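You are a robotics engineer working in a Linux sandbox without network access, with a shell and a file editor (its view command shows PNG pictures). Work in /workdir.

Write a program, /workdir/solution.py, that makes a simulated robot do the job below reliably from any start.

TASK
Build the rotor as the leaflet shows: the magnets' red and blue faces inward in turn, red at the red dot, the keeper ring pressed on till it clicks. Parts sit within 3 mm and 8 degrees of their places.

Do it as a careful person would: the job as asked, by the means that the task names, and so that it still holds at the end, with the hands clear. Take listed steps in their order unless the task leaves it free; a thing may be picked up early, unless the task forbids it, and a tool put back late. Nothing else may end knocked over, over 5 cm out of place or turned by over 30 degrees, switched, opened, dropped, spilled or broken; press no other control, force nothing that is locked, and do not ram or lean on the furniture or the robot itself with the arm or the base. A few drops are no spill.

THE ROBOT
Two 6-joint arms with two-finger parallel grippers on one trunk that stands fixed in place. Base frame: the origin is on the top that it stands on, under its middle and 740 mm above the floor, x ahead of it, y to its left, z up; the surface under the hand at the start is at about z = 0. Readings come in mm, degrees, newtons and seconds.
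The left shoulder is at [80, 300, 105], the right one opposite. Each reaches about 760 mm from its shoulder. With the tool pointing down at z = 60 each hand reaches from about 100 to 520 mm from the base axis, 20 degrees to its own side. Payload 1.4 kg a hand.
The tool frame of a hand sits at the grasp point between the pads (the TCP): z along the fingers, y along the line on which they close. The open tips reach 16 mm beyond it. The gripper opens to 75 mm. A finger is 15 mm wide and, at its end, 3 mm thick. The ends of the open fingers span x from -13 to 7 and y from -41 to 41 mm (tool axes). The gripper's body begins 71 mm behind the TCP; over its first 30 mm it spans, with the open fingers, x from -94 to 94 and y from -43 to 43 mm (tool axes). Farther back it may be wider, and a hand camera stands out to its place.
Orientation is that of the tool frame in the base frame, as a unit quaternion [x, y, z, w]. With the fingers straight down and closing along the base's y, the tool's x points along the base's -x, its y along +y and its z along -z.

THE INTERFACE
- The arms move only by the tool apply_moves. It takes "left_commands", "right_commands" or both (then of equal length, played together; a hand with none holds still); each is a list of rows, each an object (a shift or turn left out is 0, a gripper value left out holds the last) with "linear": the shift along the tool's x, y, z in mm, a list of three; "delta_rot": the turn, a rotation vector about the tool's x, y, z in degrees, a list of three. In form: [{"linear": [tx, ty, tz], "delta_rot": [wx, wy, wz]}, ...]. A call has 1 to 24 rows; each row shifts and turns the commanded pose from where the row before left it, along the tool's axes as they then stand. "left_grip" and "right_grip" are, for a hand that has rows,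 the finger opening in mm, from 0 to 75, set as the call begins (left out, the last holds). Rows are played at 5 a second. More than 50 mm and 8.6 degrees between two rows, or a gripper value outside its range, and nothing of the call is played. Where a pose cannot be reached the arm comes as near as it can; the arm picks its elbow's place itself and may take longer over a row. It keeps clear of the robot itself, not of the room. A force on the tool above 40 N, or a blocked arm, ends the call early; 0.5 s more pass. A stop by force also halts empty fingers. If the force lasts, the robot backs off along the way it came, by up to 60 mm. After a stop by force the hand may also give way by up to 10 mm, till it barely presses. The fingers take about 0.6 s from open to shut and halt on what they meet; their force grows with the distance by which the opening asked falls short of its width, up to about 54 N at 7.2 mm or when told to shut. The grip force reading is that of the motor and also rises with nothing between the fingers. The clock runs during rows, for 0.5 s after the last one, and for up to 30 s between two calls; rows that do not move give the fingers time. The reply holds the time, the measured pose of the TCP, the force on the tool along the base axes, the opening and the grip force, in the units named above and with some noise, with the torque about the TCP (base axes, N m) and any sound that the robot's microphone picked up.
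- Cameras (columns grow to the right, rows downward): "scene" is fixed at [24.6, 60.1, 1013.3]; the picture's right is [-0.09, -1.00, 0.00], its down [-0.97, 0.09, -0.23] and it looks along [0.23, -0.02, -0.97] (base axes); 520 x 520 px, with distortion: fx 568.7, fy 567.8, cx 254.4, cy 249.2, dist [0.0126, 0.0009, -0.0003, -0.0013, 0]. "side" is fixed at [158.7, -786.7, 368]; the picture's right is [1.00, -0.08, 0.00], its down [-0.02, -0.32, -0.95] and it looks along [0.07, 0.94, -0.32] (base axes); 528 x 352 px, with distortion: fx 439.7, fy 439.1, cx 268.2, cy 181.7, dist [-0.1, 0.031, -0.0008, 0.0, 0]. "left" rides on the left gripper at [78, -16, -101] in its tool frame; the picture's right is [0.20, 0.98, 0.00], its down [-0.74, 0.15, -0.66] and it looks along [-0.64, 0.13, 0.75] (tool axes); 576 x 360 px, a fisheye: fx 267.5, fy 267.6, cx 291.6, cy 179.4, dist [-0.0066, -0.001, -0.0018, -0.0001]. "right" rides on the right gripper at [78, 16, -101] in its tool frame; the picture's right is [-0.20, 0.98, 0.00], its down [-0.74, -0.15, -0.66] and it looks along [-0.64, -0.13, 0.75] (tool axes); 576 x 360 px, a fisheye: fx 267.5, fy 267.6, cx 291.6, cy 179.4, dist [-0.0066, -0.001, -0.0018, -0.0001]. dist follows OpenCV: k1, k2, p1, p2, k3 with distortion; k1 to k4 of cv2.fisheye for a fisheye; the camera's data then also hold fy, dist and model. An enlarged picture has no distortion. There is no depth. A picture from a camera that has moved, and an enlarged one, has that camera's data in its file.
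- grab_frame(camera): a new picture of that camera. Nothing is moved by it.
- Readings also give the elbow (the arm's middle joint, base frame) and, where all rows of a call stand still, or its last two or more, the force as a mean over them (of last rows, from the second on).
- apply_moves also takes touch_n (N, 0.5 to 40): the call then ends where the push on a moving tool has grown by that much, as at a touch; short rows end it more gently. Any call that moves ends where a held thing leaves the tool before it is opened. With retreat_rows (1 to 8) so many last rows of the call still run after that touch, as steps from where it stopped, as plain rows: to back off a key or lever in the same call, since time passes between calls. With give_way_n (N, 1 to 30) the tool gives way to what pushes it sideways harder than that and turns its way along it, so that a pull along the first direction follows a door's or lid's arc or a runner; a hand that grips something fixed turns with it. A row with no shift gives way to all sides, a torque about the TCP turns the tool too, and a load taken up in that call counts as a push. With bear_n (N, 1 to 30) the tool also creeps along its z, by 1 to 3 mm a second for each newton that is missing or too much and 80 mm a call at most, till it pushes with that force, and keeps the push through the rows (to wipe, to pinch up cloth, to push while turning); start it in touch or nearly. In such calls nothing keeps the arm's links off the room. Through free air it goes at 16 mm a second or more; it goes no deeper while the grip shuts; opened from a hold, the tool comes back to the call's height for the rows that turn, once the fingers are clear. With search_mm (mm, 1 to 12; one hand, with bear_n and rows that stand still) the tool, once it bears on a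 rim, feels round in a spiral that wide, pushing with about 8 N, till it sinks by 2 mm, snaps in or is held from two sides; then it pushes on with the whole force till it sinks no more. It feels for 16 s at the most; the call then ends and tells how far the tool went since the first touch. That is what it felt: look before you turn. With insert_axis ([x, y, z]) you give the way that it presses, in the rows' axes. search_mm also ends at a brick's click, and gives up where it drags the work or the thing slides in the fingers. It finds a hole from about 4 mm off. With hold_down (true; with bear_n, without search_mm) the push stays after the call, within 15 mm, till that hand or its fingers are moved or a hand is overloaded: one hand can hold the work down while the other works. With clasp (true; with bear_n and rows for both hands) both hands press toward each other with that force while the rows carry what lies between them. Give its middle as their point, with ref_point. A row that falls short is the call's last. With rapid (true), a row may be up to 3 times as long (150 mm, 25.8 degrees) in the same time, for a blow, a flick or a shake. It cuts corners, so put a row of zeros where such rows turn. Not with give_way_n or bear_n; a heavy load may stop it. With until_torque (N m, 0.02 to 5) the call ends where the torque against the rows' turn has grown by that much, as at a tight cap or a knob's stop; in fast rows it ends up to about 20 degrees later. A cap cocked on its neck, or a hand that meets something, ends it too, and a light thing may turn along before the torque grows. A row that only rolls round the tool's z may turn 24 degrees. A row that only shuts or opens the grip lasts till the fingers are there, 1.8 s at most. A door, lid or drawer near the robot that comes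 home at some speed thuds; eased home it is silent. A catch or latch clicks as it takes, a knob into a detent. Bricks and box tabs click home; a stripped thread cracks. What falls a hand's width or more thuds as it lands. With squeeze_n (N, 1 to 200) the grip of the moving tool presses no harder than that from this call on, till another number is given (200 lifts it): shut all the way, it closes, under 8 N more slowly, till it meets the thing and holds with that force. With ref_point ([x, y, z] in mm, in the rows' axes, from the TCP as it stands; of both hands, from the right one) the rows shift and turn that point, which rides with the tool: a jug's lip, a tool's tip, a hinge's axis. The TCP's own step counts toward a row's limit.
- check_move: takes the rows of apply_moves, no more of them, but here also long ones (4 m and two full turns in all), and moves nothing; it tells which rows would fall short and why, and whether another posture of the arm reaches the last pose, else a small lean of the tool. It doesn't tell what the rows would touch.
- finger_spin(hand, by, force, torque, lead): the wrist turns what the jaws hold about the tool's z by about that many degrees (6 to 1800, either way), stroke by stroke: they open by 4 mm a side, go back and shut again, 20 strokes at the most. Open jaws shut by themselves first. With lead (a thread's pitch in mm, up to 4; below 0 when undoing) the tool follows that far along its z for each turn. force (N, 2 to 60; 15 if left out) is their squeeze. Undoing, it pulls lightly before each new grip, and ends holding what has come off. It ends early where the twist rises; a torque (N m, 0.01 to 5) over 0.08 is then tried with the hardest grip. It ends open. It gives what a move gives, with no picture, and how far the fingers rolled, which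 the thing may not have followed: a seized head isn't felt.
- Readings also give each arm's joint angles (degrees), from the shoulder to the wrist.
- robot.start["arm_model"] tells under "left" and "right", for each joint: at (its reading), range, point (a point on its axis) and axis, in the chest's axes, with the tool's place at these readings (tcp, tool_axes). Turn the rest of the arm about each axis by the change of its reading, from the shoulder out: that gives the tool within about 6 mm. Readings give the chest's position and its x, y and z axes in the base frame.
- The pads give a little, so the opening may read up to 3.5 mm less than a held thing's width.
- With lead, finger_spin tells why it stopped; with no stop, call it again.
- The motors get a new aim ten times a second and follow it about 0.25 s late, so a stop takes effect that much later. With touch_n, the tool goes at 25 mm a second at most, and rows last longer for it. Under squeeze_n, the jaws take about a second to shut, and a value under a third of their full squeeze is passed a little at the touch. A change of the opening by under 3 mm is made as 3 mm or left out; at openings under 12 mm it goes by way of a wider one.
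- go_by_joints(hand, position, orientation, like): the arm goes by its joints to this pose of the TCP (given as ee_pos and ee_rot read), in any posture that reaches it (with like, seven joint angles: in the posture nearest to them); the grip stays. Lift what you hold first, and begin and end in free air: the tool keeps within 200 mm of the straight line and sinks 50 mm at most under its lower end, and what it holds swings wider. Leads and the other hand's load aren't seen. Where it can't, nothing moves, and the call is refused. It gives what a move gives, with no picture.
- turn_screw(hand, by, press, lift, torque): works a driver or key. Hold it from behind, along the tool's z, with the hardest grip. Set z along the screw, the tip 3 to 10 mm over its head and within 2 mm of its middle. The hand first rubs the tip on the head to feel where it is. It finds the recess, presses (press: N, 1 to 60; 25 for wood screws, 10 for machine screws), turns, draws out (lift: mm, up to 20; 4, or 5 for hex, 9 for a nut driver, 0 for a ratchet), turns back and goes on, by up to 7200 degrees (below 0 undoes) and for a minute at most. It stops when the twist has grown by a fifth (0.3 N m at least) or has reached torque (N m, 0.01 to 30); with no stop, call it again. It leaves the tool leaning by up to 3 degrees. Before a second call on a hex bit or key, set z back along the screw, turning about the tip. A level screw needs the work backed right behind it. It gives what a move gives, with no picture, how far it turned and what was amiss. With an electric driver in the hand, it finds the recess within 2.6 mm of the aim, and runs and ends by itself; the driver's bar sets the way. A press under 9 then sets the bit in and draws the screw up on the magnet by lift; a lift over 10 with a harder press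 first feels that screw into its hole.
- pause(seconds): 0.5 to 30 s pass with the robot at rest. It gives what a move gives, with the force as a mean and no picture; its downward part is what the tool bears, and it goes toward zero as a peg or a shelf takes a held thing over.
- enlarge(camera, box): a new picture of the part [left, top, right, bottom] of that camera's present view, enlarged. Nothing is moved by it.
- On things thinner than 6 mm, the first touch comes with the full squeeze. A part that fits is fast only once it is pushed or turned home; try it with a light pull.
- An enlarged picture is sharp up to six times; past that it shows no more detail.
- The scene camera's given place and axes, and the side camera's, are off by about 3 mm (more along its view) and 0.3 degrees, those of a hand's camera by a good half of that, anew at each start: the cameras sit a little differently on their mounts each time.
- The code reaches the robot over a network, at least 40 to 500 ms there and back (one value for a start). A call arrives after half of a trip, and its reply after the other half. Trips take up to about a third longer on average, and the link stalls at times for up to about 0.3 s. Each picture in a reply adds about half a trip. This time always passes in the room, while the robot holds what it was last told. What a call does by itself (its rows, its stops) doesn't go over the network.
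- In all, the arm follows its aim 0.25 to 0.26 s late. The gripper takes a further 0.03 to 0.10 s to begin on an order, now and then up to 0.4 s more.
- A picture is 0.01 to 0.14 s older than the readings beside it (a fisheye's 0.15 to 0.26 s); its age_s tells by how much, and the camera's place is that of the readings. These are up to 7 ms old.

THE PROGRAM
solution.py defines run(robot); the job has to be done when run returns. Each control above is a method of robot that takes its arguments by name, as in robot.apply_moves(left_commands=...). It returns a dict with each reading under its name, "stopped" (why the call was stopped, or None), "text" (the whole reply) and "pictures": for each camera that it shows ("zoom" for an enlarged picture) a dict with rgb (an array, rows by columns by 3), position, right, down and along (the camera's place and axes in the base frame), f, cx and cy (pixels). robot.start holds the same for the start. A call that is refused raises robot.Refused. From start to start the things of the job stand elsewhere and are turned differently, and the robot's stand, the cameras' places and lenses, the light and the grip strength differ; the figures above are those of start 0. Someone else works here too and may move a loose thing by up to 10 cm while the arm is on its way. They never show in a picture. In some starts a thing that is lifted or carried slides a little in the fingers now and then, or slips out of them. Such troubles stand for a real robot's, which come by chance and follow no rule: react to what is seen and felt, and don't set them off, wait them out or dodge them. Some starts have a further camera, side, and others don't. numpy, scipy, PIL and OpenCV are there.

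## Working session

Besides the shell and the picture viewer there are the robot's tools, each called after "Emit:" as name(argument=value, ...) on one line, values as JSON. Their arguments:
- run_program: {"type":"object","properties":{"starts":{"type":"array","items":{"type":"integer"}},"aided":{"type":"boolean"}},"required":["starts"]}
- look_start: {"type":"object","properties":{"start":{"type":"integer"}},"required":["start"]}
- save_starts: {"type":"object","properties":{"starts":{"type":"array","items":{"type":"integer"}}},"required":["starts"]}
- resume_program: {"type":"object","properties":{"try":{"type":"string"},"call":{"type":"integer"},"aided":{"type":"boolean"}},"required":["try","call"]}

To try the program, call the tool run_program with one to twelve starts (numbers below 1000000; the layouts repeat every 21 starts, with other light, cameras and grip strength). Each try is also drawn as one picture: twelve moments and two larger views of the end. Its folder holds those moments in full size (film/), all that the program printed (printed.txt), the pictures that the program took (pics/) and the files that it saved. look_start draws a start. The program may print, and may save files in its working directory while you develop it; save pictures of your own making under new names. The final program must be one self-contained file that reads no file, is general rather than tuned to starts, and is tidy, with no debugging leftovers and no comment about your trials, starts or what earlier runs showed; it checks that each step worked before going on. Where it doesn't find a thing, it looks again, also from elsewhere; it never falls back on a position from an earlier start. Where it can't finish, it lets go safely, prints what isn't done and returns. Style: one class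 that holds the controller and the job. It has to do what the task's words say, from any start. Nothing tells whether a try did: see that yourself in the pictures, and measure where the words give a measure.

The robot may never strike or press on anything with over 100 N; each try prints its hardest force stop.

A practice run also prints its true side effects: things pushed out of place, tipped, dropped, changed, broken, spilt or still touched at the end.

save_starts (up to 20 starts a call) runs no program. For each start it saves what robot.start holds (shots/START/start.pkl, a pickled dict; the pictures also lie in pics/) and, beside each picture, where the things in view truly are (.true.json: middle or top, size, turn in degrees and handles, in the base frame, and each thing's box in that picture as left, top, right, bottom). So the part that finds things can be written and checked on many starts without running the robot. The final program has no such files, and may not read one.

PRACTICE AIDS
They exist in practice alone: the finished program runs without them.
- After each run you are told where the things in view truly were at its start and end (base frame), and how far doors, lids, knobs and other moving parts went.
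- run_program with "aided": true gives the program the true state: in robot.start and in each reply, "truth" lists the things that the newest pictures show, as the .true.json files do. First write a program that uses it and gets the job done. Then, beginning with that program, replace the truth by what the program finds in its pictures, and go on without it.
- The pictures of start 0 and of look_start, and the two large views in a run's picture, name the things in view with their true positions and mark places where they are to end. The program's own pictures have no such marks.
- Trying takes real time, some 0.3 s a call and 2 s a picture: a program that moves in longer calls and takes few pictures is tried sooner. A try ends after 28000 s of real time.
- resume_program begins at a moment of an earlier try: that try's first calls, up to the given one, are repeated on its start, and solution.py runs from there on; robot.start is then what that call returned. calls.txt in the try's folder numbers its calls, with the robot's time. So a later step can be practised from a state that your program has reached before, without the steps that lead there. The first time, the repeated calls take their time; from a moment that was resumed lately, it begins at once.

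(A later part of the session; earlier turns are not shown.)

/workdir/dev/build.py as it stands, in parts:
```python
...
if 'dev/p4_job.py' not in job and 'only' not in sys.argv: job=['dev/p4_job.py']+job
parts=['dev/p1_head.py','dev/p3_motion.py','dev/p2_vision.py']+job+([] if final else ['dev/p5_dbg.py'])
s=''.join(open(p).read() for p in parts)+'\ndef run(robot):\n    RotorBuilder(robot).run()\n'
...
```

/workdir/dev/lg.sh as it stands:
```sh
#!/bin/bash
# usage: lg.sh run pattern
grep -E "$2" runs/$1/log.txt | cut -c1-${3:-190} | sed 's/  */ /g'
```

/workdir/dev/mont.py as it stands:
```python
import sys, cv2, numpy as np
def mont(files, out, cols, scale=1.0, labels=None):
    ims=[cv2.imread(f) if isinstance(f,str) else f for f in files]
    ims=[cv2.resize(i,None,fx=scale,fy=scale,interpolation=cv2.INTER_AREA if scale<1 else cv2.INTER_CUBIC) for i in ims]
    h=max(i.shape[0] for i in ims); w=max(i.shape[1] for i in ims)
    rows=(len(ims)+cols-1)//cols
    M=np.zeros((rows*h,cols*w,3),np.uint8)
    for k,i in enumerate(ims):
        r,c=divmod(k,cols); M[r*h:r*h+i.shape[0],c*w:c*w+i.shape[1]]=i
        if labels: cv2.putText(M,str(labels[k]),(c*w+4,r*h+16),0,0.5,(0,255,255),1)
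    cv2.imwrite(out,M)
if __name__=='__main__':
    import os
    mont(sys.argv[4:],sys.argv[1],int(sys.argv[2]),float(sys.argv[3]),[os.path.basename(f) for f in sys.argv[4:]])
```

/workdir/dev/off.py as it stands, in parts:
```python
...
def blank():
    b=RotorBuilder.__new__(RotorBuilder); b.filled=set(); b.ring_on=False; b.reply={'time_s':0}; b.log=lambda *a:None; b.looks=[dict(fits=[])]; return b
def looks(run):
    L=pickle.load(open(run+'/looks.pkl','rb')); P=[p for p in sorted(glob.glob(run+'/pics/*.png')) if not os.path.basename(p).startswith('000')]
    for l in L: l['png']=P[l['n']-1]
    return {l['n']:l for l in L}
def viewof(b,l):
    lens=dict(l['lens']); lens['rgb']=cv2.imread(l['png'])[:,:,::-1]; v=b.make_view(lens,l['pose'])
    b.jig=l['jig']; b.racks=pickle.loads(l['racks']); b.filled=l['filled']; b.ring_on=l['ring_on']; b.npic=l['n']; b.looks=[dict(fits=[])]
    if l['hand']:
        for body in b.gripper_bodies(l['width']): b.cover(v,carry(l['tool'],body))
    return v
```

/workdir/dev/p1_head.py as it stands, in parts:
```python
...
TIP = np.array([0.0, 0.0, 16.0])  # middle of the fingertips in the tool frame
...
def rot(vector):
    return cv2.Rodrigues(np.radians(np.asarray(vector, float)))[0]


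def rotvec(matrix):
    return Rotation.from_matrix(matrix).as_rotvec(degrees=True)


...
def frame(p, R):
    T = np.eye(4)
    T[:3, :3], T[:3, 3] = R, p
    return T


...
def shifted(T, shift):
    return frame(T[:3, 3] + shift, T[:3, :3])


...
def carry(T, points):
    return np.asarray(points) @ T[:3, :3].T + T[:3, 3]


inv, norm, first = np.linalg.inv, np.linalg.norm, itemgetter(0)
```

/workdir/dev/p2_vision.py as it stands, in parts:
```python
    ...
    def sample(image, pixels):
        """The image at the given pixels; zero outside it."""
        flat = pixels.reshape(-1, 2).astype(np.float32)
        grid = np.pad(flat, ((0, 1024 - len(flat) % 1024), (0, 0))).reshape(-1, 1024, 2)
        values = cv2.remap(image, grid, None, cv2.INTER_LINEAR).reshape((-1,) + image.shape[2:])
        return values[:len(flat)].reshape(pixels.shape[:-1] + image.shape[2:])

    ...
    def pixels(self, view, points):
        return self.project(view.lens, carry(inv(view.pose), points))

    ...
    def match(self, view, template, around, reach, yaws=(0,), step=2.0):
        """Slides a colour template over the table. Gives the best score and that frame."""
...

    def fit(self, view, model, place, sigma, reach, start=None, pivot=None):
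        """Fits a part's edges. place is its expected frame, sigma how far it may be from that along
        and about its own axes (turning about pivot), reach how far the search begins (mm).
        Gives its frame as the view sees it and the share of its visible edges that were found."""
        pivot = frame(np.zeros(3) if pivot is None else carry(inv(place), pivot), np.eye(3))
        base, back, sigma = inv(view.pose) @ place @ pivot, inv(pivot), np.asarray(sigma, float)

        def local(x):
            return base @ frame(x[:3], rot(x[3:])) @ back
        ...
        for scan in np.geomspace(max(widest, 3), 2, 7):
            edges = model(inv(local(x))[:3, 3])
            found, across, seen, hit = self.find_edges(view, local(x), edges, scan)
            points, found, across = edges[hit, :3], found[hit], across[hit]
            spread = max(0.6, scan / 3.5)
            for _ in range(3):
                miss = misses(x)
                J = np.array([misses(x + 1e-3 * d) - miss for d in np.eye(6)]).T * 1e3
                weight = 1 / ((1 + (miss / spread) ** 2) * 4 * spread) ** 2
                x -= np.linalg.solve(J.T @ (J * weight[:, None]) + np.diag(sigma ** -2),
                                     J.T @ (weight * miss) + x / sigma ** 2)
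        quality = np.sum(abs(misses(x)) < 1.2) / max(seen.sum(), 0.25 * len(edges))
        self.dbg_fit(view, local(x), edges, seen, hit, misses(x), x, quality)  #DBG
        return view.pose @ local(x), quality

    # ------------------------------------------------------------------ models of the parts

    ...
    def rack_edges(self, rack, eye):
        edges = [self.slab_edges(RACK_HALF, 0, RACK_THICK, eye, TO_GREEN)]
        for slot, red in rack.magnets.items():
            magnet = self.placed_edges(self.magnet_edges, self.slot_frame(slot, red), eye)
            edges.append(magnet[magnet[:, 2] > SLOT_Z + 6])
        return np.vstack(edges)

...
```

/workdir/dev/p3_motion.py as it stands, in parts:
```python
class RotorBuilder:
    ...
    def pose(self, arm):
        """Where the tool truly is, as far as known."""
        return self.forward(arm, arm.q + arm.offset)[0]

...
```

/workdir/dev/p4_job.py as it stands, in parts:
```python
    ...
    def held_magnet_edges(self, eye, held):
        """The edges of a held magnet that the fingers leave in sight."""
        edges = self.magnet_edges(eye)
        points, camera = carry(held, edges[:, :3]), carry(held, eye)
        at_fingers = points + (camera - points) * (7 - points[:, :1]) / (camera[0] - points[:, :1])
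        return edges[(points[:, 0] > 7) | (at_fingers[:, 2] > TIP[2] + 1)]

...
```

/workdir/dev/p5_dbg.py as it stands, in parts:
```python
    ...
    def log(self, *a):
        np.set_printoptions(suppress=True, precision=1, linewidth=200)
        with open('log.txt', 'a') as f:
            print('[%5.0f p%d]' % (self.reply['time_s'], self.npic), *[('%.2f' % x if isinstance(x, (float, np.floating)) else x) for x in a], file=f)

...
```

View /workdir/dev/m.png

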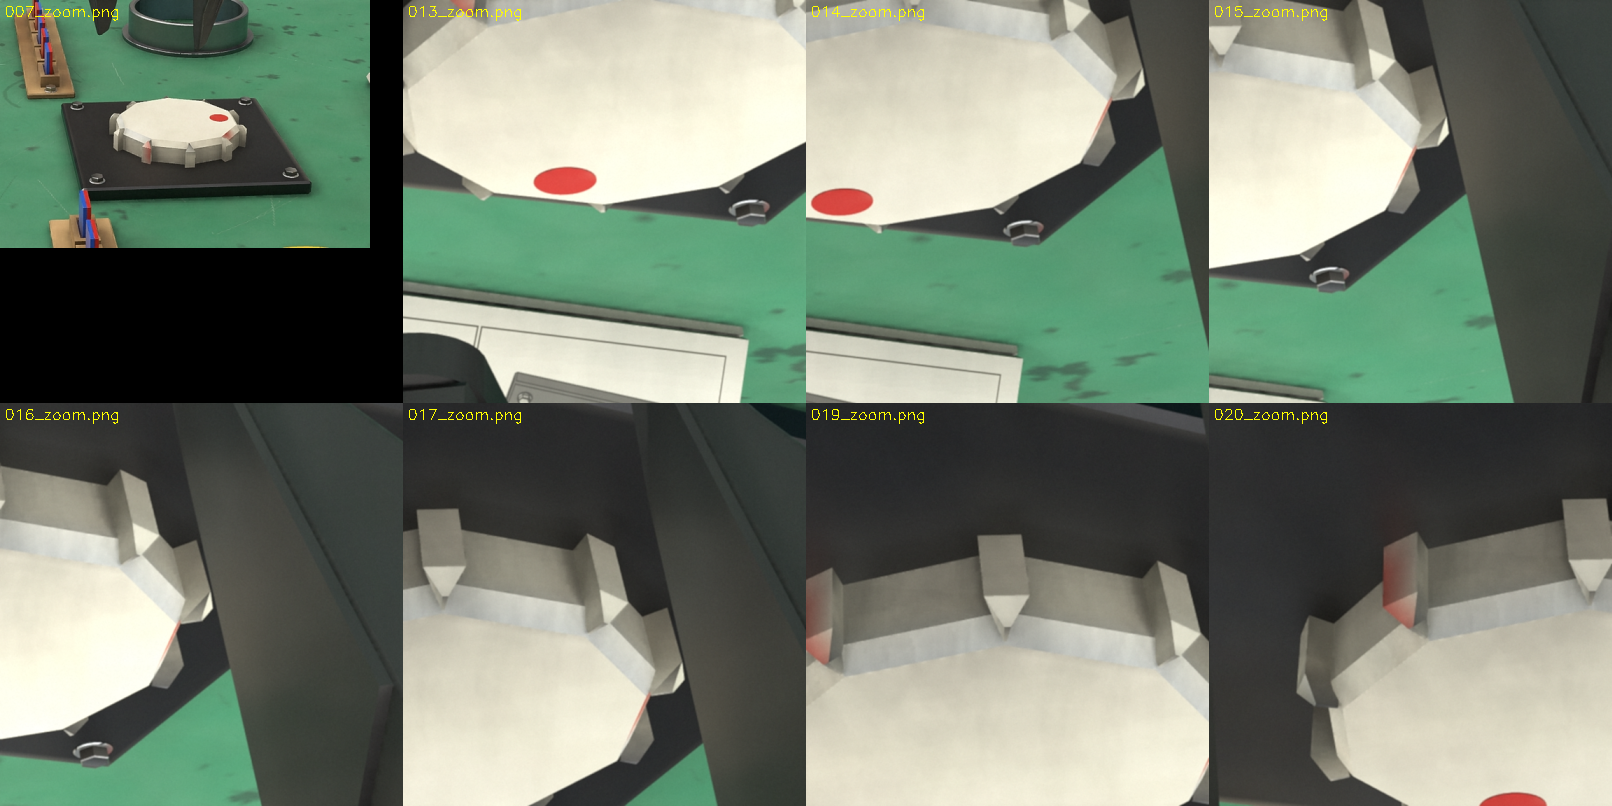

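```bash
cd /workdir && python3 - <<'EOF'
import re,glob
import numpy as np
for f in sorted(glob.glob('runs/01[3-7]_start*/log.txt')):
    out=[]
    for l in open(f):
        m=re.match(r'\[ *(\d+) p(\d+)\] held ([\d.]+) moved \[(.*)\] \[(.*)\]',l)
        if m:
            t=np.array(m[4].split(),float); r=np.array(m[5].split(),float)
            if abs(t).max()>2.2 or abs(r).max()>5 or float(m[3])<0.6: out.append(f'{m[1]}s p{m[2]} q{m[3]} {t} {r}')
    print(f, *out, sep='\n    ')
EOF
for s in 3:88 9:50; do grep -E "p($((${s#*:}-1))|${s#*:})\] (fit|reg)" runs/017_start${s%:*}/log.txt | sed 's/  */ /g'; done; dev/lg.sh 017_start6 '^\[ *(49[0-9]|50[0-9]|51[0-9]|52[0-9]|53[0-9]) .*(find|see|MISS|plan)'
```

```text
runs/013_start0/log.txt
runs/013_start5/log.txt
runs/014_start0/log.txt
runs/014_start12/log.txt
runs/015_start0/log.txt
runs/016_start0/log.txt
runs/017_start1/log.txt
    348s p75 q0.45 [0. 0. 0.] [ 0.  0. -0.]
    353s p77 q0.45 [0. 0. 0.] [ 0.  0. -0.]
    359s p81 q0.51 [-0.1 -0.6 -0. ] [-0.3 -0.  -0. ]
    366s p83 q0.53 [ 0.4  0.1 -0.1] [-0.2 -0.  -0.1]
    370s p85 q0.56 [-0.  -0.5 -0. ] [-0.4  0.  -0. ]
runs/017_start2/log.txt
runs/017_start3/log.txt
    134s p31 q0.57 [-1.  -1.3 -0.2] [-0.7  0.1 -0.1]
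    347s p83 q0.48 [ 0.4  0.3 -0. ] [ 0.8 -0.1 -0.1]
runs/017_start4/log.txt
    420s p107 q0.45 [ 0. -0.  0.] [-0.  0.  0.]
    424s p109 q0.45 [ 0. -0.  0.] [-0.  0.  0.]
runs/017_start6/log.txt
runs/017_start7/log.txt
    48s p12 q0.56 [-0.2 -0.3  1.6] [-0.5  0.8  0. ]
    156s p40 q0.45 [0. 0. 0.] [-0. -0. -0.]
    161s p42 q0.51 [1.2 0.3 0.4] [ 0.3 -0.2 -0.4]
    163s p44 q0.78 [ 0.1 -1.2 -3.8] [-3.1  0.3 -0.1]
    272s p72 q0.45 [0. 0. 0.] [ 0.  0. -0.]
    305s p80 q0.47 [0.9 0.7 0.3] [ 2.5 -0.3 -0.1]
runs/017_start8/log.txt
    540s p149 q0.45 [ 0. -0.  0.] [0. 0. 0.]
    544s p151 q0.45 [ 0. -0.  0.] [0. 0. 0.]
runs/017_start9/log.txt
    124s p33 q0.51 [-0.  -0.2  0. ] [-1.   0.1  0. ]
    127s p35 q0.55 [0.2 0.1 0. ] [ 0.1 -0.   0. ]
    131s p37 q0.53 [-0.  -0.1  0. ] [-0. -0. -0.]
    136s p39 q0.53 [ 0.1  0.3 -0. ] [ 0.2 -0.   0. ]
    138s p41 q0.51 [0.1 0.2 0. ] [-0. -0.  0.]
    144s p43 q0.54 [-0.2 -0.1 -0. ] [ 0.2 -0.  -0. ]
    145s p45 q0.52 [0.1 0.2 0. ] [-0.1  0.   0. ]
    146s p47 q0.52 [-0.2 -0.1  0. ] [-0.1  0.  -0.1]
[ 358 p87] fit [0.3 0.9 0.1 0. 0.1 0.1] q 0.99 n 201
[ 358 p87] register [-0.3 -0.9 -0.1] [-0. -0.1 -0.1]
[ 358 p88] fit [-0. 0. -0. -0. 0. 0.] q 0.06 n 34
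[ 358 p88] fit [ 0.6 0. 0.9 -0. 0. 0. ] q 0.56 n 34
[ 358 p88] fit [ 0. -0. -0.2 -0. 0. 0. ] q 0.41 n 34
[ 155 p49] fit [ 0.7 0.4 0.2 0. -0.1 0.1] q 1.00 n 197
[ 155 p49] register [-0.7 -0.4 -0.2] [-0. 0.1 -0.1]
[ 155 p50] fit [-0. -0. -0.2 0. 0. -0. ] q 0.12 n 34
[ 155 p50] fit [-0.3 -0. 0.4 0. -0. 0. ] q 0.53 n 34
[ 155 p50] fit [ 0.2 -0. -2.1 0. 0. 0. ] q 0.44 n 34
[ 501 p121] find keeper 1.00 [ 454. -148. 0.]
[ 501 p121] plan keeper 5.22 right -158.90 251.28
[ 509 p122] see keeper 1.00 0.98 [ 2. -6.9 -3.7]
[ 512 p123] see keeper 0.08 0.07 [-28.7 40.3 -0.3]
[ 512 p123] MISSED the keeper is no longer where it was
[ 522 p124] find keeper 1.00 [ 526. -116. 0.]
[ 522 p124] plan keeper 6.01 right -158.45 251.28
[ 532 p125] see keeper 1.00 0.98 [ 0.2 -6.2 -1.8]
[ 535 p126] see keeper 0.99 0.87 [ 2.2 -1.4 -0. ]
```

```bash
cd /workdir && python3 dev/mont.py dev/m.png 4 0.5 runs/017_start1/fit_075_0.jpg runs/017_start1/fit_081_0.jpg runs/017_start3/fit_083_0.jpg runs/017_start4/fit_107_0.jpg runs/017_start7/fit_040_0.jpg runs/017_start7/fit_072_0.jpg runs/017_start9/fit_035_0.jpg runs/017_start8/fit_149_0.jpg
```

```text
(no output)
```

View /workdir/dev/m.png

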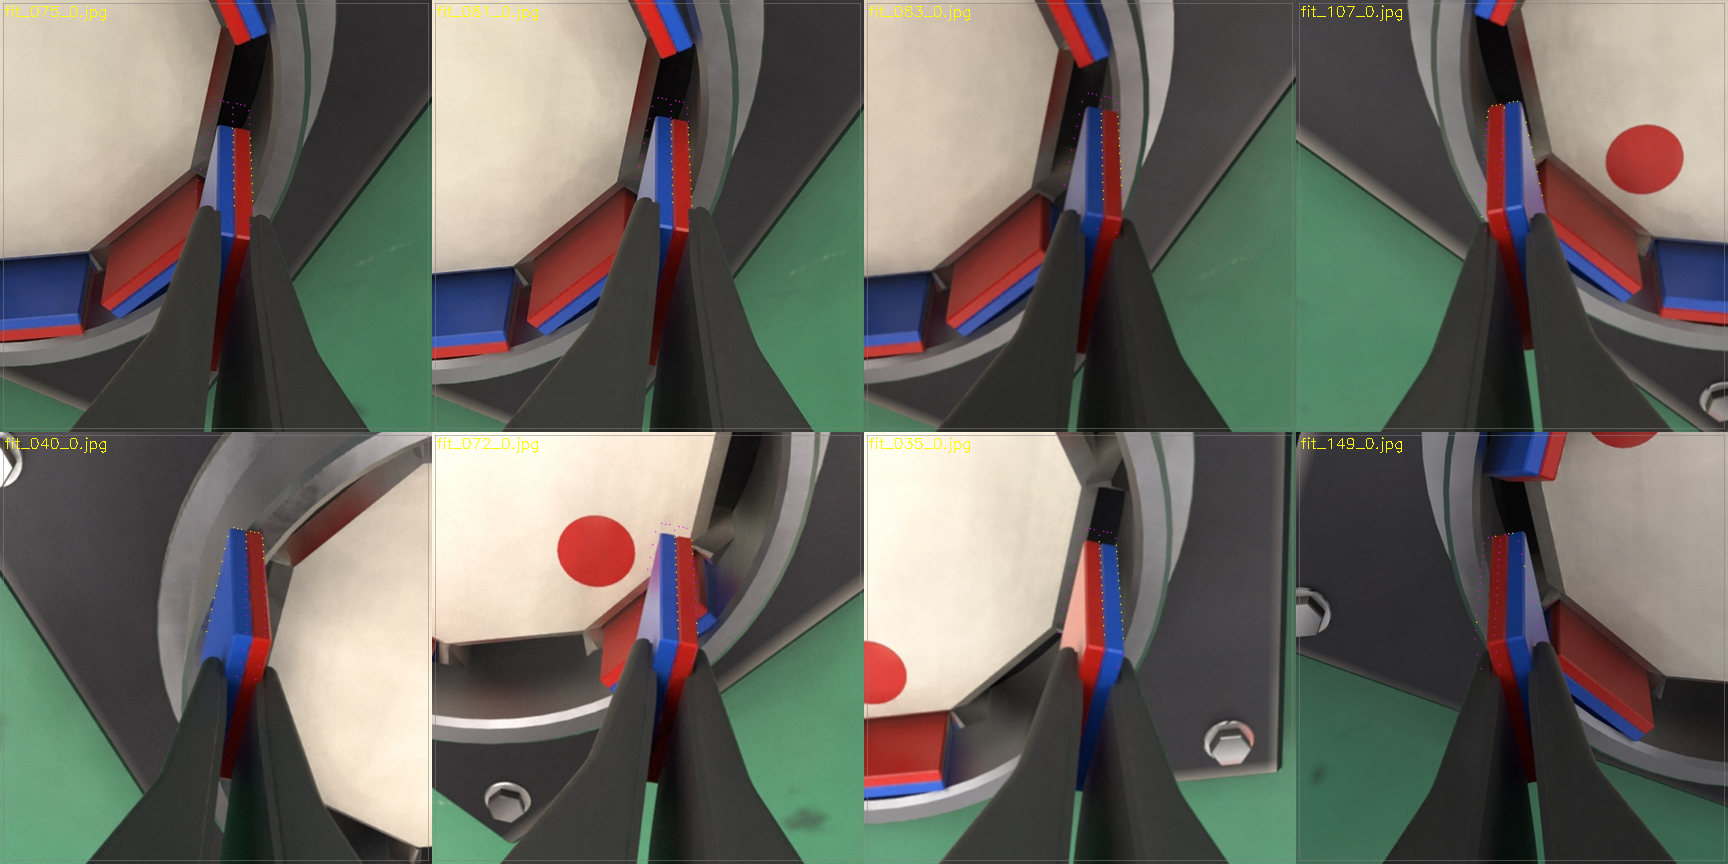

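```bash
cd /workdir && cat dev/off.py; grep -E "p(75|77|81)\] (fit|held)" runs/017_start1/log.txt | sed 's/  */ /g' | head -24; grep -E "p(107)\] (fit|held)" runs/017_start4/log.txt | sed 's/  */ /g'
```

```text
import pickle,json,time,sys,glob,os,types
sys.path.insert(0,'/workdir/dev')
from mont import mont
src=''.join(open('/workdir/dev/'+p).read() for p in ('p1_head.py','p3_motion.py','p2_vision.py','p4_job.py','p5_dbg.py'))
exec(src)
np.set_printoptions(suppress=True,precision=2,linewidth=190)
def blank():
    b=RotorBuilder.__new__(RotorBuilder); b.filled=set(); b.ring_on=False; b.reply={'time_s':0}; b.log=lambda *a:None; b.looks=[dict(fits=[])]; return b
def looks(run):
    L=pickle.load(open(run+'/looks.pkl','rb')); P=[p for p in sorted(glob.glob(run+'/pics/*.png')) if not os.path.basename(p).startswith('000')]
    for l in L: l['png']=P[l['n']-1]
    return {l['n']:l for l in L}
def viewof(b,l):
    lens=dict(l['lens']); lens['rgb']=cv2.imread(l['png'])[:,:,::-1]; v=b.make_view(lens,l['pose'])
    b.jig=l['jig']; b.racks=pickle.loads(l['racks']); b.filled=l['filled']; b.ring_on=l['ring_on']; b.npic=l['n']; b.looks=[dict(fits=[])]
    if l['hand']:
        for body in b.gripper_bodies(l['width']): b.cover(v,carry(l['tool'],body))
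    return v
[ 348 p75] fit [-0.6 -0.8 -0. 0.4 -0.1 0.1] q 0.43 n 46
[ 348 p75] fit [-0.6 -0.8 0. -0.1 -0. 0.1] q 0.34 n 47
[ 348 p75] fit [0. 0. 0. 0. 0. 0.] q 0.00 n 47
[ 348 p75] fit [-0. -0.3 0.1 0.2 -0. 0. ] q 0.18 n 44
[ 348 p75] fit [-0.5 -0.7 0. -0.5 0. 0.1] q 0.25 n 48
[ 348 p75] fit [-0. -0. -0. -0. -0. 0.] q 0.02 n 50
[ 348 p75] fit [-0.2 0.3 -0.2 0.1 -0. 0. ] q 0.10 n 42
[ 348 p75] fit [-0.1 -0. -0.1 0.1 -0. 0. ] q 0.04 n 51
[ 348 p75] fit [-0. -0.4 -0.1 -0.1 -0. -0. ] q 0.20 n 25
[ 348 p75] held 0.45 moved [0. 0. 0.] [ 0. 0. -0.]
[ 353 p77] fit [-0.6 -0.8 -0. -0.2 0. 0.1] q 0.41 n 46
[ 353 p77] fit [-0.6 -0.8 0. -0.1 -0. 0.1] q 0.32 n 47
[ 353 p77] fit [0. 0. 0. 0. 0. 0.] q 0.00 n 47
[ 353 p77] fit [-0.1 -0.3 0. 0. 0. 0. ] q 0.14 n 44
[ 353 p77] fit [-0.6 -0.8 0. -0.3 0. 0.1] q 0.23 n 48
[ 353 p77] fit [-0.1 -0. -0.1 -0.1 -0. 0. ] q 0.02 n 50
[ 353 p77] fit [-0.2 0.4 -0.2 0.1 -0. 0. ] q 0.10 n 42
[ 353 p77] fit [-0.1 -0. -0. -0.1 0.1 0. ] q 0.08 n 51
[ 353 p77] fit [-0.1 -0.2 -0.1 -0. -0. 0. ] q 0.20 n 25
[ 353 p77] held 0.45 moved [0. 0. 0.] [ 0. 0. -0.]
[ 359 p81] fit [-0.1 -0.5 -0. -0.3 -0. -0. ] q 0.51 n 43
[ 359 p81] fit [-0.1 -0.5 0. -0.4 0. -0. ] q 0.41 n 44
[ 359 p81] fit [-0.2 -0.2 0.1 -0.1 0. 0. ] q 0.15 n 46
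[ 359 p81] fit [ 0.1 -0.2 0.1 -0.6 -0.1 -0. ] q 0.24 n 41
[ 420 p107] fit [-0.8 0.9 -0. 2.1 0.2 -0.1] q 0.37 n 46
[ 420 p107] fit [-0.3 -0. -0.1 0. 0.2 -0. ] q 0.15 n 48
[ 420 p107] fit [-0.1 -0. -0.1 0. 0.1 -0. ] q 0.02 n 50
[ 420 p107] fit [-0.5 0.1 -0.2 -0. 0.2 -0. ] q 0.24 n 45
[ 420 p107] fit [ 0. -0. 0. 0. -0. -0.] q 0.16 n 49
[ 420 p107] fit [-0.3 0.1 -0.1 0.3 0.1 0. ] q 0.08 n 51
[ 420 p107] fit [-0.3 -0.2 -0.1 -0.4 0.1 -0. ] q 0.10 n 42
[ 420 p107] fit [ 0.1 -0.1 0. -0.2 -0.1 -0. ] q 0.02 n 52
[ 420 p107] fit [-0.2 -0.1 -0.1 -0.2 0.1 -0. ] q 0.12 n 25
[ 420 p107] held 0.45 moved [ 0. -0. 0.] [-0. 0. 0.]
```

```bash
cd /workdir && cat > dev/t_search.py <<'EOF'
exec(open('dev/off.py').read())
def search(self, view, model, places, shifts):
    best = (-1.0, None)
    for place in places:
        edges = model(carry(inv(place), view.pose[:3, 3]), place)
        inside, outside = (self.pixels(view, carry(place, edges[:, :3] + side * edges[:, 6:9] + shifts[:, None]))
                           for side in (-0.35, 0.35))
        change = np.sum((self.sample(view.rgb, outside) - self.sample(view.rgb, inside)) * edges[:, 9:], -1)
        clear = self.sample(view.clear, inside)
        score = (np.clip(change / 50, 0, 1) * clear).sum(1) / np.maximum(clear.sum(1), 25)
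        best = max(best, (score.max(), place @ frame(shifts[score.argmax()], np.eye(3))), key=first)
    return best
b=blank(); out=[]; lab=[]
b.dbg_fit=lambda *a:None
for s in (1,3,4,7,9):
  L=looks(f'runs/017_start{s}')
  for n,l in L.items():
    if l['hand'] and not l['lens'].get('model') and 3<l['width']<6:
        v=viewof(b,l); v.clear[4:-4,4:-4]=1
        tool=l['tool']; local,x,q=l['fits'][0]
        held=inv(tool)@v.pose@local
        sgn=np.sign(held[1,0]); sw=np.degrees(np.arctan2(-held[0,2],-held[2,2]))
        R=rot([0,sw,0])@np.array([[0,sgn,0],[sgn,0,0],[0,0,-1.]]).T
        h0=frame(held[:3,3]*[1,0,1],R)
        pads=TIP-[0,0,4]
        t0=time.time()
        places=[tool@frame(pads-rot([0,a,0])@pads+[0,0,sl],rot([0,a,0]))@h0 for a,sl in ((0,0),)]
        shifts=np.array(list(product(np.arange(-1,1.1,.25),np.arange(-5,5.1,.4),[0])))
        sc,T=search(b,v,lambda eye,p:b.held_magnet_edges(eye,inv(tool)@p),places,shifts)
        g=inv(tool)@T
        seen,q2=b.fit(v,lambda eye:b.held_magnet_edges(eye,g),T,[0.5,1,2,3,1,1],0.6,None,carry(tool,TIP))
        h=inv(tool)@seen; d=inv(h0)@h
        print(s,n,l['hand'][0],'q0 %.2f'%q,'held0',held[:3,3],'sc %.2f q %.2f'%(sc,q2),h[:3,3],rotvec(d[:3,:3]),'%.2f'%(time.time()-t0)) if q<0.7 or q2<0.8 or n%8==0 else None
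EOF
python3 dev/t_search.py | sed 's/  */ /g'
```

```text
1 75 l q0 0.43 held0 [-1.96 -0.67 23.51] sc 0.88 q 0.97 [-6.01 0.32 23.68] [ 0.4 -0.19 0.11] 0.02
1 77 l q0 0.41 held0 [-2.02 -0.75 23.51] sc 0.87 q 0.97 [-6.01 0.23 23.42] [ 0.34 -0.25 0.01] 0.02
1 79 l q0 0.63 held0 [-2.6 -0.62 23.28] sc 0.88 q 0.97 [-6.24 0.28 23.46] [ 0.46 -0.14 0.15] 0.02
1 81 l q0 0.51 held0 [-3.15 -0.74 23.3 ] sc 0.89 q 0.97 [-6.03 -0.02 23.16] [ 0.06 -0.2 0.03] 0.02
1 83 l q0 0.53 held0 [-3.03 -0.35 23.39] sc 0.91 q 0.97 [-5.53 0.34 23.4 ] [ 0.12 -0.12 0.17] 0.02
1 85 l q0 0.56 held0 [-3.49 -0.38 23.39] sc 0.91 q 0.97 [-5.6 0.2 23.21] [ 0.03 -0.2 0.04] 0.02
3 31 l q0 0.57 held0 [ 0.94 0.28 23.26] sc 0.95 q 0.96 [ 0.91 0.51 23.44] [ 0.32 -0.31 0.06] 0.02
3 83 l q0 0.48 held0 [-0.37 -0.04 23.99] sc 0.88 q 0.98 [-2.71 0.61 24.46] [ 0.02 -0.24 0.27] 0.02
3 112 l q0 0.98 held0 [-0.99 0.42 22.45] sc 0.87 q 0.98 [-0.93 0.41 22.36] [-0.1 -0.09 0. ] 0.02
4 107 r q0 0.37 held0 [-1.27 -0.07 24.31] sc 0.87 q 0.50 [-1.44 0.27 24.56] [-0.31 -0.39 -0.06] 0.02
4 109 r q0 0.09 held0 [-0.56 -0.93 24.1 ] sc 0.89 q 0.98 [-0.59 0.51 24.08] [-0.42 -0.84 -0.31] 0.02
7 24 l q0 0.93 held0 [-0.36 0.29 22.33] sc 0.99 q 0.96 [-0.52 0.36 22.57] [-0.2 0.08 0.04] 0.02
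7 32 l q0 0.98 held0 [ 0.29 0.09 23.6 ] sc 1.00 q 0.98 [ 0.14 0.14 23.91] [-0.04 0.15 0.17] 0.02
7 40 l q0 0.45 held0 [ 1.31 -0.53 24.24] sc 0.99 q 0.80 [ 1.49 -0.26 24.32] [-1.29 0.65 -0.22] 0.02
7 42 l q0 0.51 held0 [ 1.3 -0.21 24.08] sc 0.99 q 0.78 [ 1.25 0.02 24.36] [-0.52 0.48 -0.23] 0.02
7 56 r q0 1.00 held0 [-1.12 0.19 23.96] sc 0.99 q 1.00 [-1.23 0.18 24.18] [-0.07 -0.08 -0.14] 0.02
7 64 r q0 0.98 held0 [-0.74 -0.19 23.85] sc 1.00 q 0.98 [-0.72 -0.18 23.79] [ 0.01 0.37 -0.34] 0.02
7 72 l q0 0.39 held0 [ 0.84 -0.2 21.67] sc 0.90 q 0.78 [-0.79 0.32 21.95] [-0.17 0.16 0.11] 0.02
7 74 l q0 0.65 held0 [ 0.24 -0.2 21.17] sc 0.93 q 0.98 [-0.68 0.06 21.56] [-1.18 0.13 0.06] 0.02
7 80 l q0 0.47 held0 [ 0.61 0.03 23.53] sc 0.90 q 0.91 [-1.38 0.66 23.63] [ 0.02 -0.23 0.25] 0.02
7 82 l q0 0.60 held0 [ 0.4 0.03 23.5 ] sc 0.85 q 0.82 [-1.42 0.53 23.6 ] [-0.45 0.07 0.14] 0.02
7 84 l q0 0.66 held0 [ 0.31 0.2 23.71] sc 0.84 q 0.77 [-1.22 0.62 23.82] [-0.38 0.17 0.05] 0.02
7 86 l q0 0.64 held0 [-0.1 0.02 23.66] sc 0.85 q 0.80 [-1.3 0.38 23.52] [-0.56 0.16 0.15] 0.02
7 88 l q0 0.76 held0 [-0.82 0.43 23.13] sc 0.87 q 0.76 [-0.72 0.43 23.05] [-0.38 0.1 -0.03] 0.02
7 96 r q0 0.87 held0 [-0.82 -0.11 23.72] sc 1.00 q 0.80 [-0.75 -0.13 23.8 ] [-0.62 0.44 -0.1 ] 0.02
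7 104 r q0 0.96 held0 [-1.11 0.1 22.57] sc 0.91 q 0.96 [-1.06 0.14 22.48] [ 0.03 0.19 -0.21] 0.02
7 112 l q0 0.98 held0 [ 0.54 0.13 23.78] sc 0.92 q 0.98 [ 0.52 0.13 23.81] [ 0.03 -0.66 0.12] 0.02
9 33 l q0 0.51 held0 [ 0.78 -0.19 23.09] sc 1.00 q 1.00 [-1.16 0.41 23.14] [0.79 0.01 0.13] 0.02
9 35 l q0 0.55 held0 [ 0.71 -0.35 23.08] sc 1.00 q 1.00 [-1.15 0.22 23.2 ] [0.66 0.09 0.06] 0.02
9 37 l q0 0.53 held0 [ 0.82 -0.3 23.08] sc 1.00 q 1.00 [-1.03 0.27 23.17] [0.78 0.05 0.11] 0.02
9 39 l q0 0.53 held0 [ 0.56 -0.44 23.08] sc 1.00 q 1.00 [-1.29 0.14 23.24] [ 0.61 -0.1 0.17] 0.02
9 41 l q0 0.51 held0 [ 0.39 -0.56 23.08] sc 1.00 q 1.00 [-1.49 0.03 22.97] [ 0.71 -0.08 0.12] 0.02
9 43 l q0 0.54 held0 [ 0.48 -0.4 23.08] sc 1.00 q 1.00 [-1.36 0.19 23.23] [ 0.53 -0.1 0.17] 0.02
9 45 l q0 0.52 held0 [ 0.31 -0.51 23.08] sc 1.00 q 1.00 [-1.8 0.15 23.38] [ 0.33 -0.19 0.13] 0.02
9 47 l q0 0.52 held0 [ 0.45 -0.31 23.08] sc 1.00 q 1.00 [-1.78 0.39 23.29] [ 0.58 -0.07 0.11] 0.02
9 56 l q0 0.85 held0 [-0.27 0.29 24.01] sc 1.00 q 0.78 [-0.53 0.38 24.6 ] [-0.12 -0.28 0.2 ] 0.02
9 64 r q0 1.00 held0 [-0.86 0.23 23.85] sc 1.00 q 1.00 [-0.83 0.24 23.83] [ 0.11 -0.01 -0.18] 0.02
9 72 r q0 0.98 held0 [-0.8 0.18 23.77] sc 0.95 q 0.98 [-1. 0.16 24.08] [ 0.31 0.51 -0.24] 0.02
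9 82 l q0 0.65 held0 [ 0.35 -0.02 22.15] sc 0.94 q 0.89 [-0.66 0.31 22.31] [-0.8 0.11 0.07] 0.02
9 104 r q0 0.98 held0 [-0.64 0.09 25.87] sc 1.00 q 0.98 [-0.8 0.07 26.1 ] [ 0.3 -0.21 -0.13] 0.02
9 120 r q0 0.96 held0 [-1.25 0.41 22.81] sc 0.91 q 0.96 [-1.23 0.4 22.79] [ 0.04 0.03 -0.02] 0.02
9 128 l q0 0.88 held0 [ 2.04 0.32 25.38] sc 0.92 q 0.90 [ 2.12 0.26 25.25] [-0.11 -0.12 0.13] 0.02
```

View /workdir/runs/018_start0/pics/000_side.png

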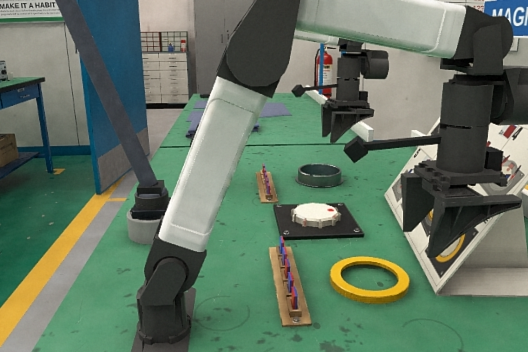

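```bash
cd /workdir && grep -E "p(72|73|74)\] " runs/017_start1/log.txt | sed 's/  */ /g' | cut -c1-130 | tail -18;  python3 dev/mont.py dev/m.png 2 0.7 runs/017_start1/fit_073_0.jpg runs/017_start1/fit_074_0.jpg; for s in 1 2 3 4 6 7 8 9; do grep -A1 -E "settle" runs/017_start$s/log.txt | grep -oE "settle [0-9]" | sort | uniq -c | tr '\n' ' '; echo; done
```

```text
[ 327 p72] fit [ 0.9 0. 0.5 -0. 0.1 0. ] q 0.94 n 34
[ 327 p72] pocket 1 0.94 0.51
[ 334 p72] mv l 24 tip [242.2 350.4 72.3] tilt [ 1. -0.5] yaw 89.9 w 23.80 F [1.8, -0.2, 1.0] 
[ 334 p73] fit [-1.1 1.2 0.8 0.2 0.2 0.2] q 0.85 n 136
[ 334 p73] register [ 1.1 -1.2 -0.8] [-0.2 -0.2 -0.2]
[ 336 p73] mv l 4 tip [241.7 348.2 43.6] tilt [-0.2 0.1] yaw 89.5 w 23.80 F [-0.7, -1.0, 1.6] 
[ 336 p73] settle 1 [-0.7 -0.2 -1.4] bias [-0. -0.2 0.1 -0.2 0. 0.2]
[ 336 p74] fit [-0.3 0.2 -0.7 0. 0. -0.1] q 0.82 n 134
[ 336 p74] register [ 0.3 -0.2 0.7] [-0. -0. 0.1]
[ 338 p74] mv l 2 tip [242. 348.3 41.8] tilt [0. 0.3] yaw 89.7 w 23.80 F [0.6, -0.2, 1.3] 
[ 338 p74] settle 1 [-0.3 -0.1 -0.2] bias [-0.1 -0.3 0.1 -0.2 -0. 0.1]
[ 340 p74] mv l 5 tip [242.3 347.6 27.6] tilt [-0.2 0. ] yaw 89.6 w 23.80 F [0.6, 0.3, 1.4] 
[ 342 p74] mv l 6 tip [242.3 347.2 27.5] tilt [-0.4 0. ] yaw 89.8 w 3.90 F [-0.6, 0.6, 0.3] 
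[ 344 p74] mv l 8 tip [242.9 347.5 72.2] tilt [-0.1 -0.5] yaw 89.7 w 3.90 F [1.0, 0.8, -3.3] 
[ 348 p74] mv l 13 tip [311.5 124.2 70.7] tilt [-0.4 0.3] yaw 17.3 w 3.90 F [-1.4, 1.1, -1.5] 
      2 settle 0      26 settle 1      13 settle 2      13 settle 3       2 settle 4       2 settle 5 
      5 settle 0      19 settle 1      17 settle 2      28 settle 3       2 settle 4 
      3 settle 0      29 settle 1       9 settle 2      21 settle 3       1 settle 4       1 settle 5 
      1 settle 0      30 settle 1      11 settle 2      19 settle 3       1 settle 4       1 settle 5 
      3 settle 0      31 settle 1      15 settle 2      19 settle 3       2 settle 5 
      1 settle 0      28 settle 1      10 settle 2      21 settle 3       1 settle 4       3 settle 5 
      3 settle 0      27 settle 1      11 settle 2      26 settle 3       2 settle 4       3 settle 5 
      1 settle 0      22 settle 1      21 settle 2      23 settle 3       2 settle 5 
```

View /workdir/dev/m.png

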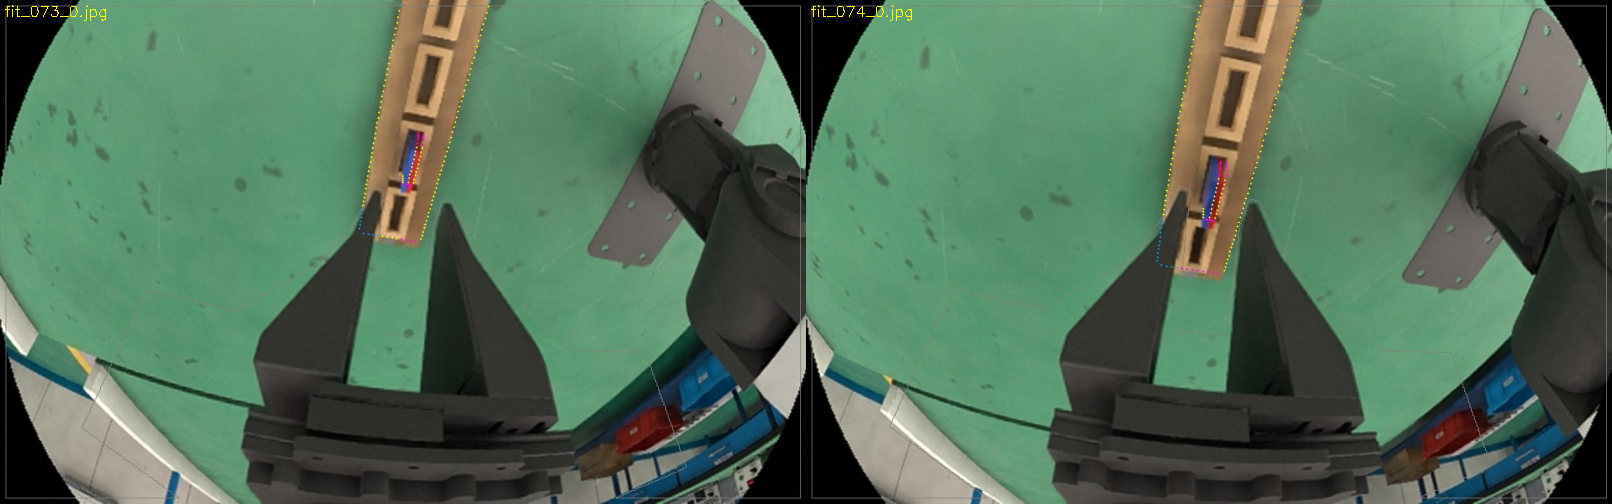

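```bash
cd /workdir && cat > dev/t_conv.py <<'EOF'
import sys
exec(open('dev/off.py').read())
import inspect,textwrap
srcv=open('dev/p2_vision.py').read()
body=srcv[srcv.index('    def fit(self'):srcv.index('    # ------------------------------------------------------------------ models')]
def variant(a,b_):
    ns=dict(globals()); exec(textwrap.dedent(body.replace(a,b_)),ns); return ns['fit']
W='weight = 1 / ((1 + (miss / spread) ** 2) * 4 * spread) ** 2'
V={'old':variant(W,W),
 'cauchy':variant(W,'weight = 1 / ((1 + (miss / spread) ** 2) * (4 * spread) ** 2)'),
 'cauchy2':variant(W,'weight = 1 / ((1 + (miss / spread) ** 2) * (2.5 * spread) ** 2)'),
 'cauchy3':variant(W,'weight = 1 / ((1 + (miss / spread) ** 2) * 9 * spread)'),
 'gm3':variant(W,'weight = 1 / ((1 + (miss / spread) ** 2)**2 * 9 * spread)'),
}
b=blank(); b.dbg_fit=lambda *a:None
rng=np.random.default_rng(0); res={}
for s in (1,4,7,9):
  L=looks(f'runs/017_start{s}')
  for n,l in L.items():
    if not(l['hand'] and l['lens'].get('model') and l['fits'] and l['fits'][0][2]>0.7 and l['racks']): continue
    v=viewof(b,l); seen=v.pose@l['fits'][0][0]
    cands=[('jig',b.jig,b.jig_edges)]+[('rack',r.place,(lambda eye,r=r:b.rack_edges(r,eye))) for r in b.racks]
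    name,place,model=min(cands,key=lambda c:norm(c[1][:3,3]-seen[:3,3]))
    if norm(place[:3,3]-seen[:3,3])>25 or (name=='jig' and n%3): continue
    for t in range(2):
        start=shifted(seen,rng.uniform(-3.5,3.5,3))
        for k,f in V.items():
            T,q=f(b,v,model,start,[4,4,4,1,1,1],5,None,l['tool'][:3,3])
            res.setdefault((name,k),[]).append((q,norm(carry(T@inv(seen),l['tool'][:3,3])-l['tool'][:3,3])))
for k,r in sorted(res.items()):
    r=np.array(r); print(k,len(r),'q mean %.3f'%r[:,0].mean(),'p5,p20',np.percentile(r[:,0],[5,20]),'shift50,90,99',np.percentile(r[:,1],[50,90,99]))
EOF
python3 dev/t_conv.py
```

```text
('jig', 'cauchy') 182 q mean 0.969 p5,p20 [0.93 0.95] shift50,90,99 [0.22 0.39 0.57]
('jig', 'cauchy2') 182 q mean 0.968 p5,p20 [0.93 0.95] shift50,90,99 [0.22 0.47 0.77]
('jig', 'cauchy3') 182 q mean 0.968 p5,p20 [0.93 0.95] shift50,90,99 [0.22 0.39 0.58]
('jig', 'gm3') 182 q mean 0.966 p5,p20 [0.92 0.95] shift50,90,99 [0.22 0.4  0.62]
('jig', 'old') 182 q mean 0.966 p5,p20 [0.92 0.95] shift50,90,99 [0.22 0.41 0.64]
('rack', 'cauchy') 152 q mean 0.988 p5,p20 [0.96 0.98] shift50,90,99 [0.42 0.97 4.42]
('rack', 'cauchy2') 152 q mean 0.990 p5,p20 [0.97 0.98] shift50,90,99 [0.4  0.89 4.45]
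('rack', 'cauchy3') 152 q mean 0.988 p5,p20 [0.96 0.98] shift50,90,99 [0.41 0.97 4.43]
('rack', 'gm3') 152 q mean 0.982 p5,p20 [0.95 0.97] shift50,90,99 [0.51 1.33 4.41]
('rack', 'old') 152 q mean 0.978 p5,p20 [0.94 0.96] shift50,90,99 [0.54 1.42 3.96]
```

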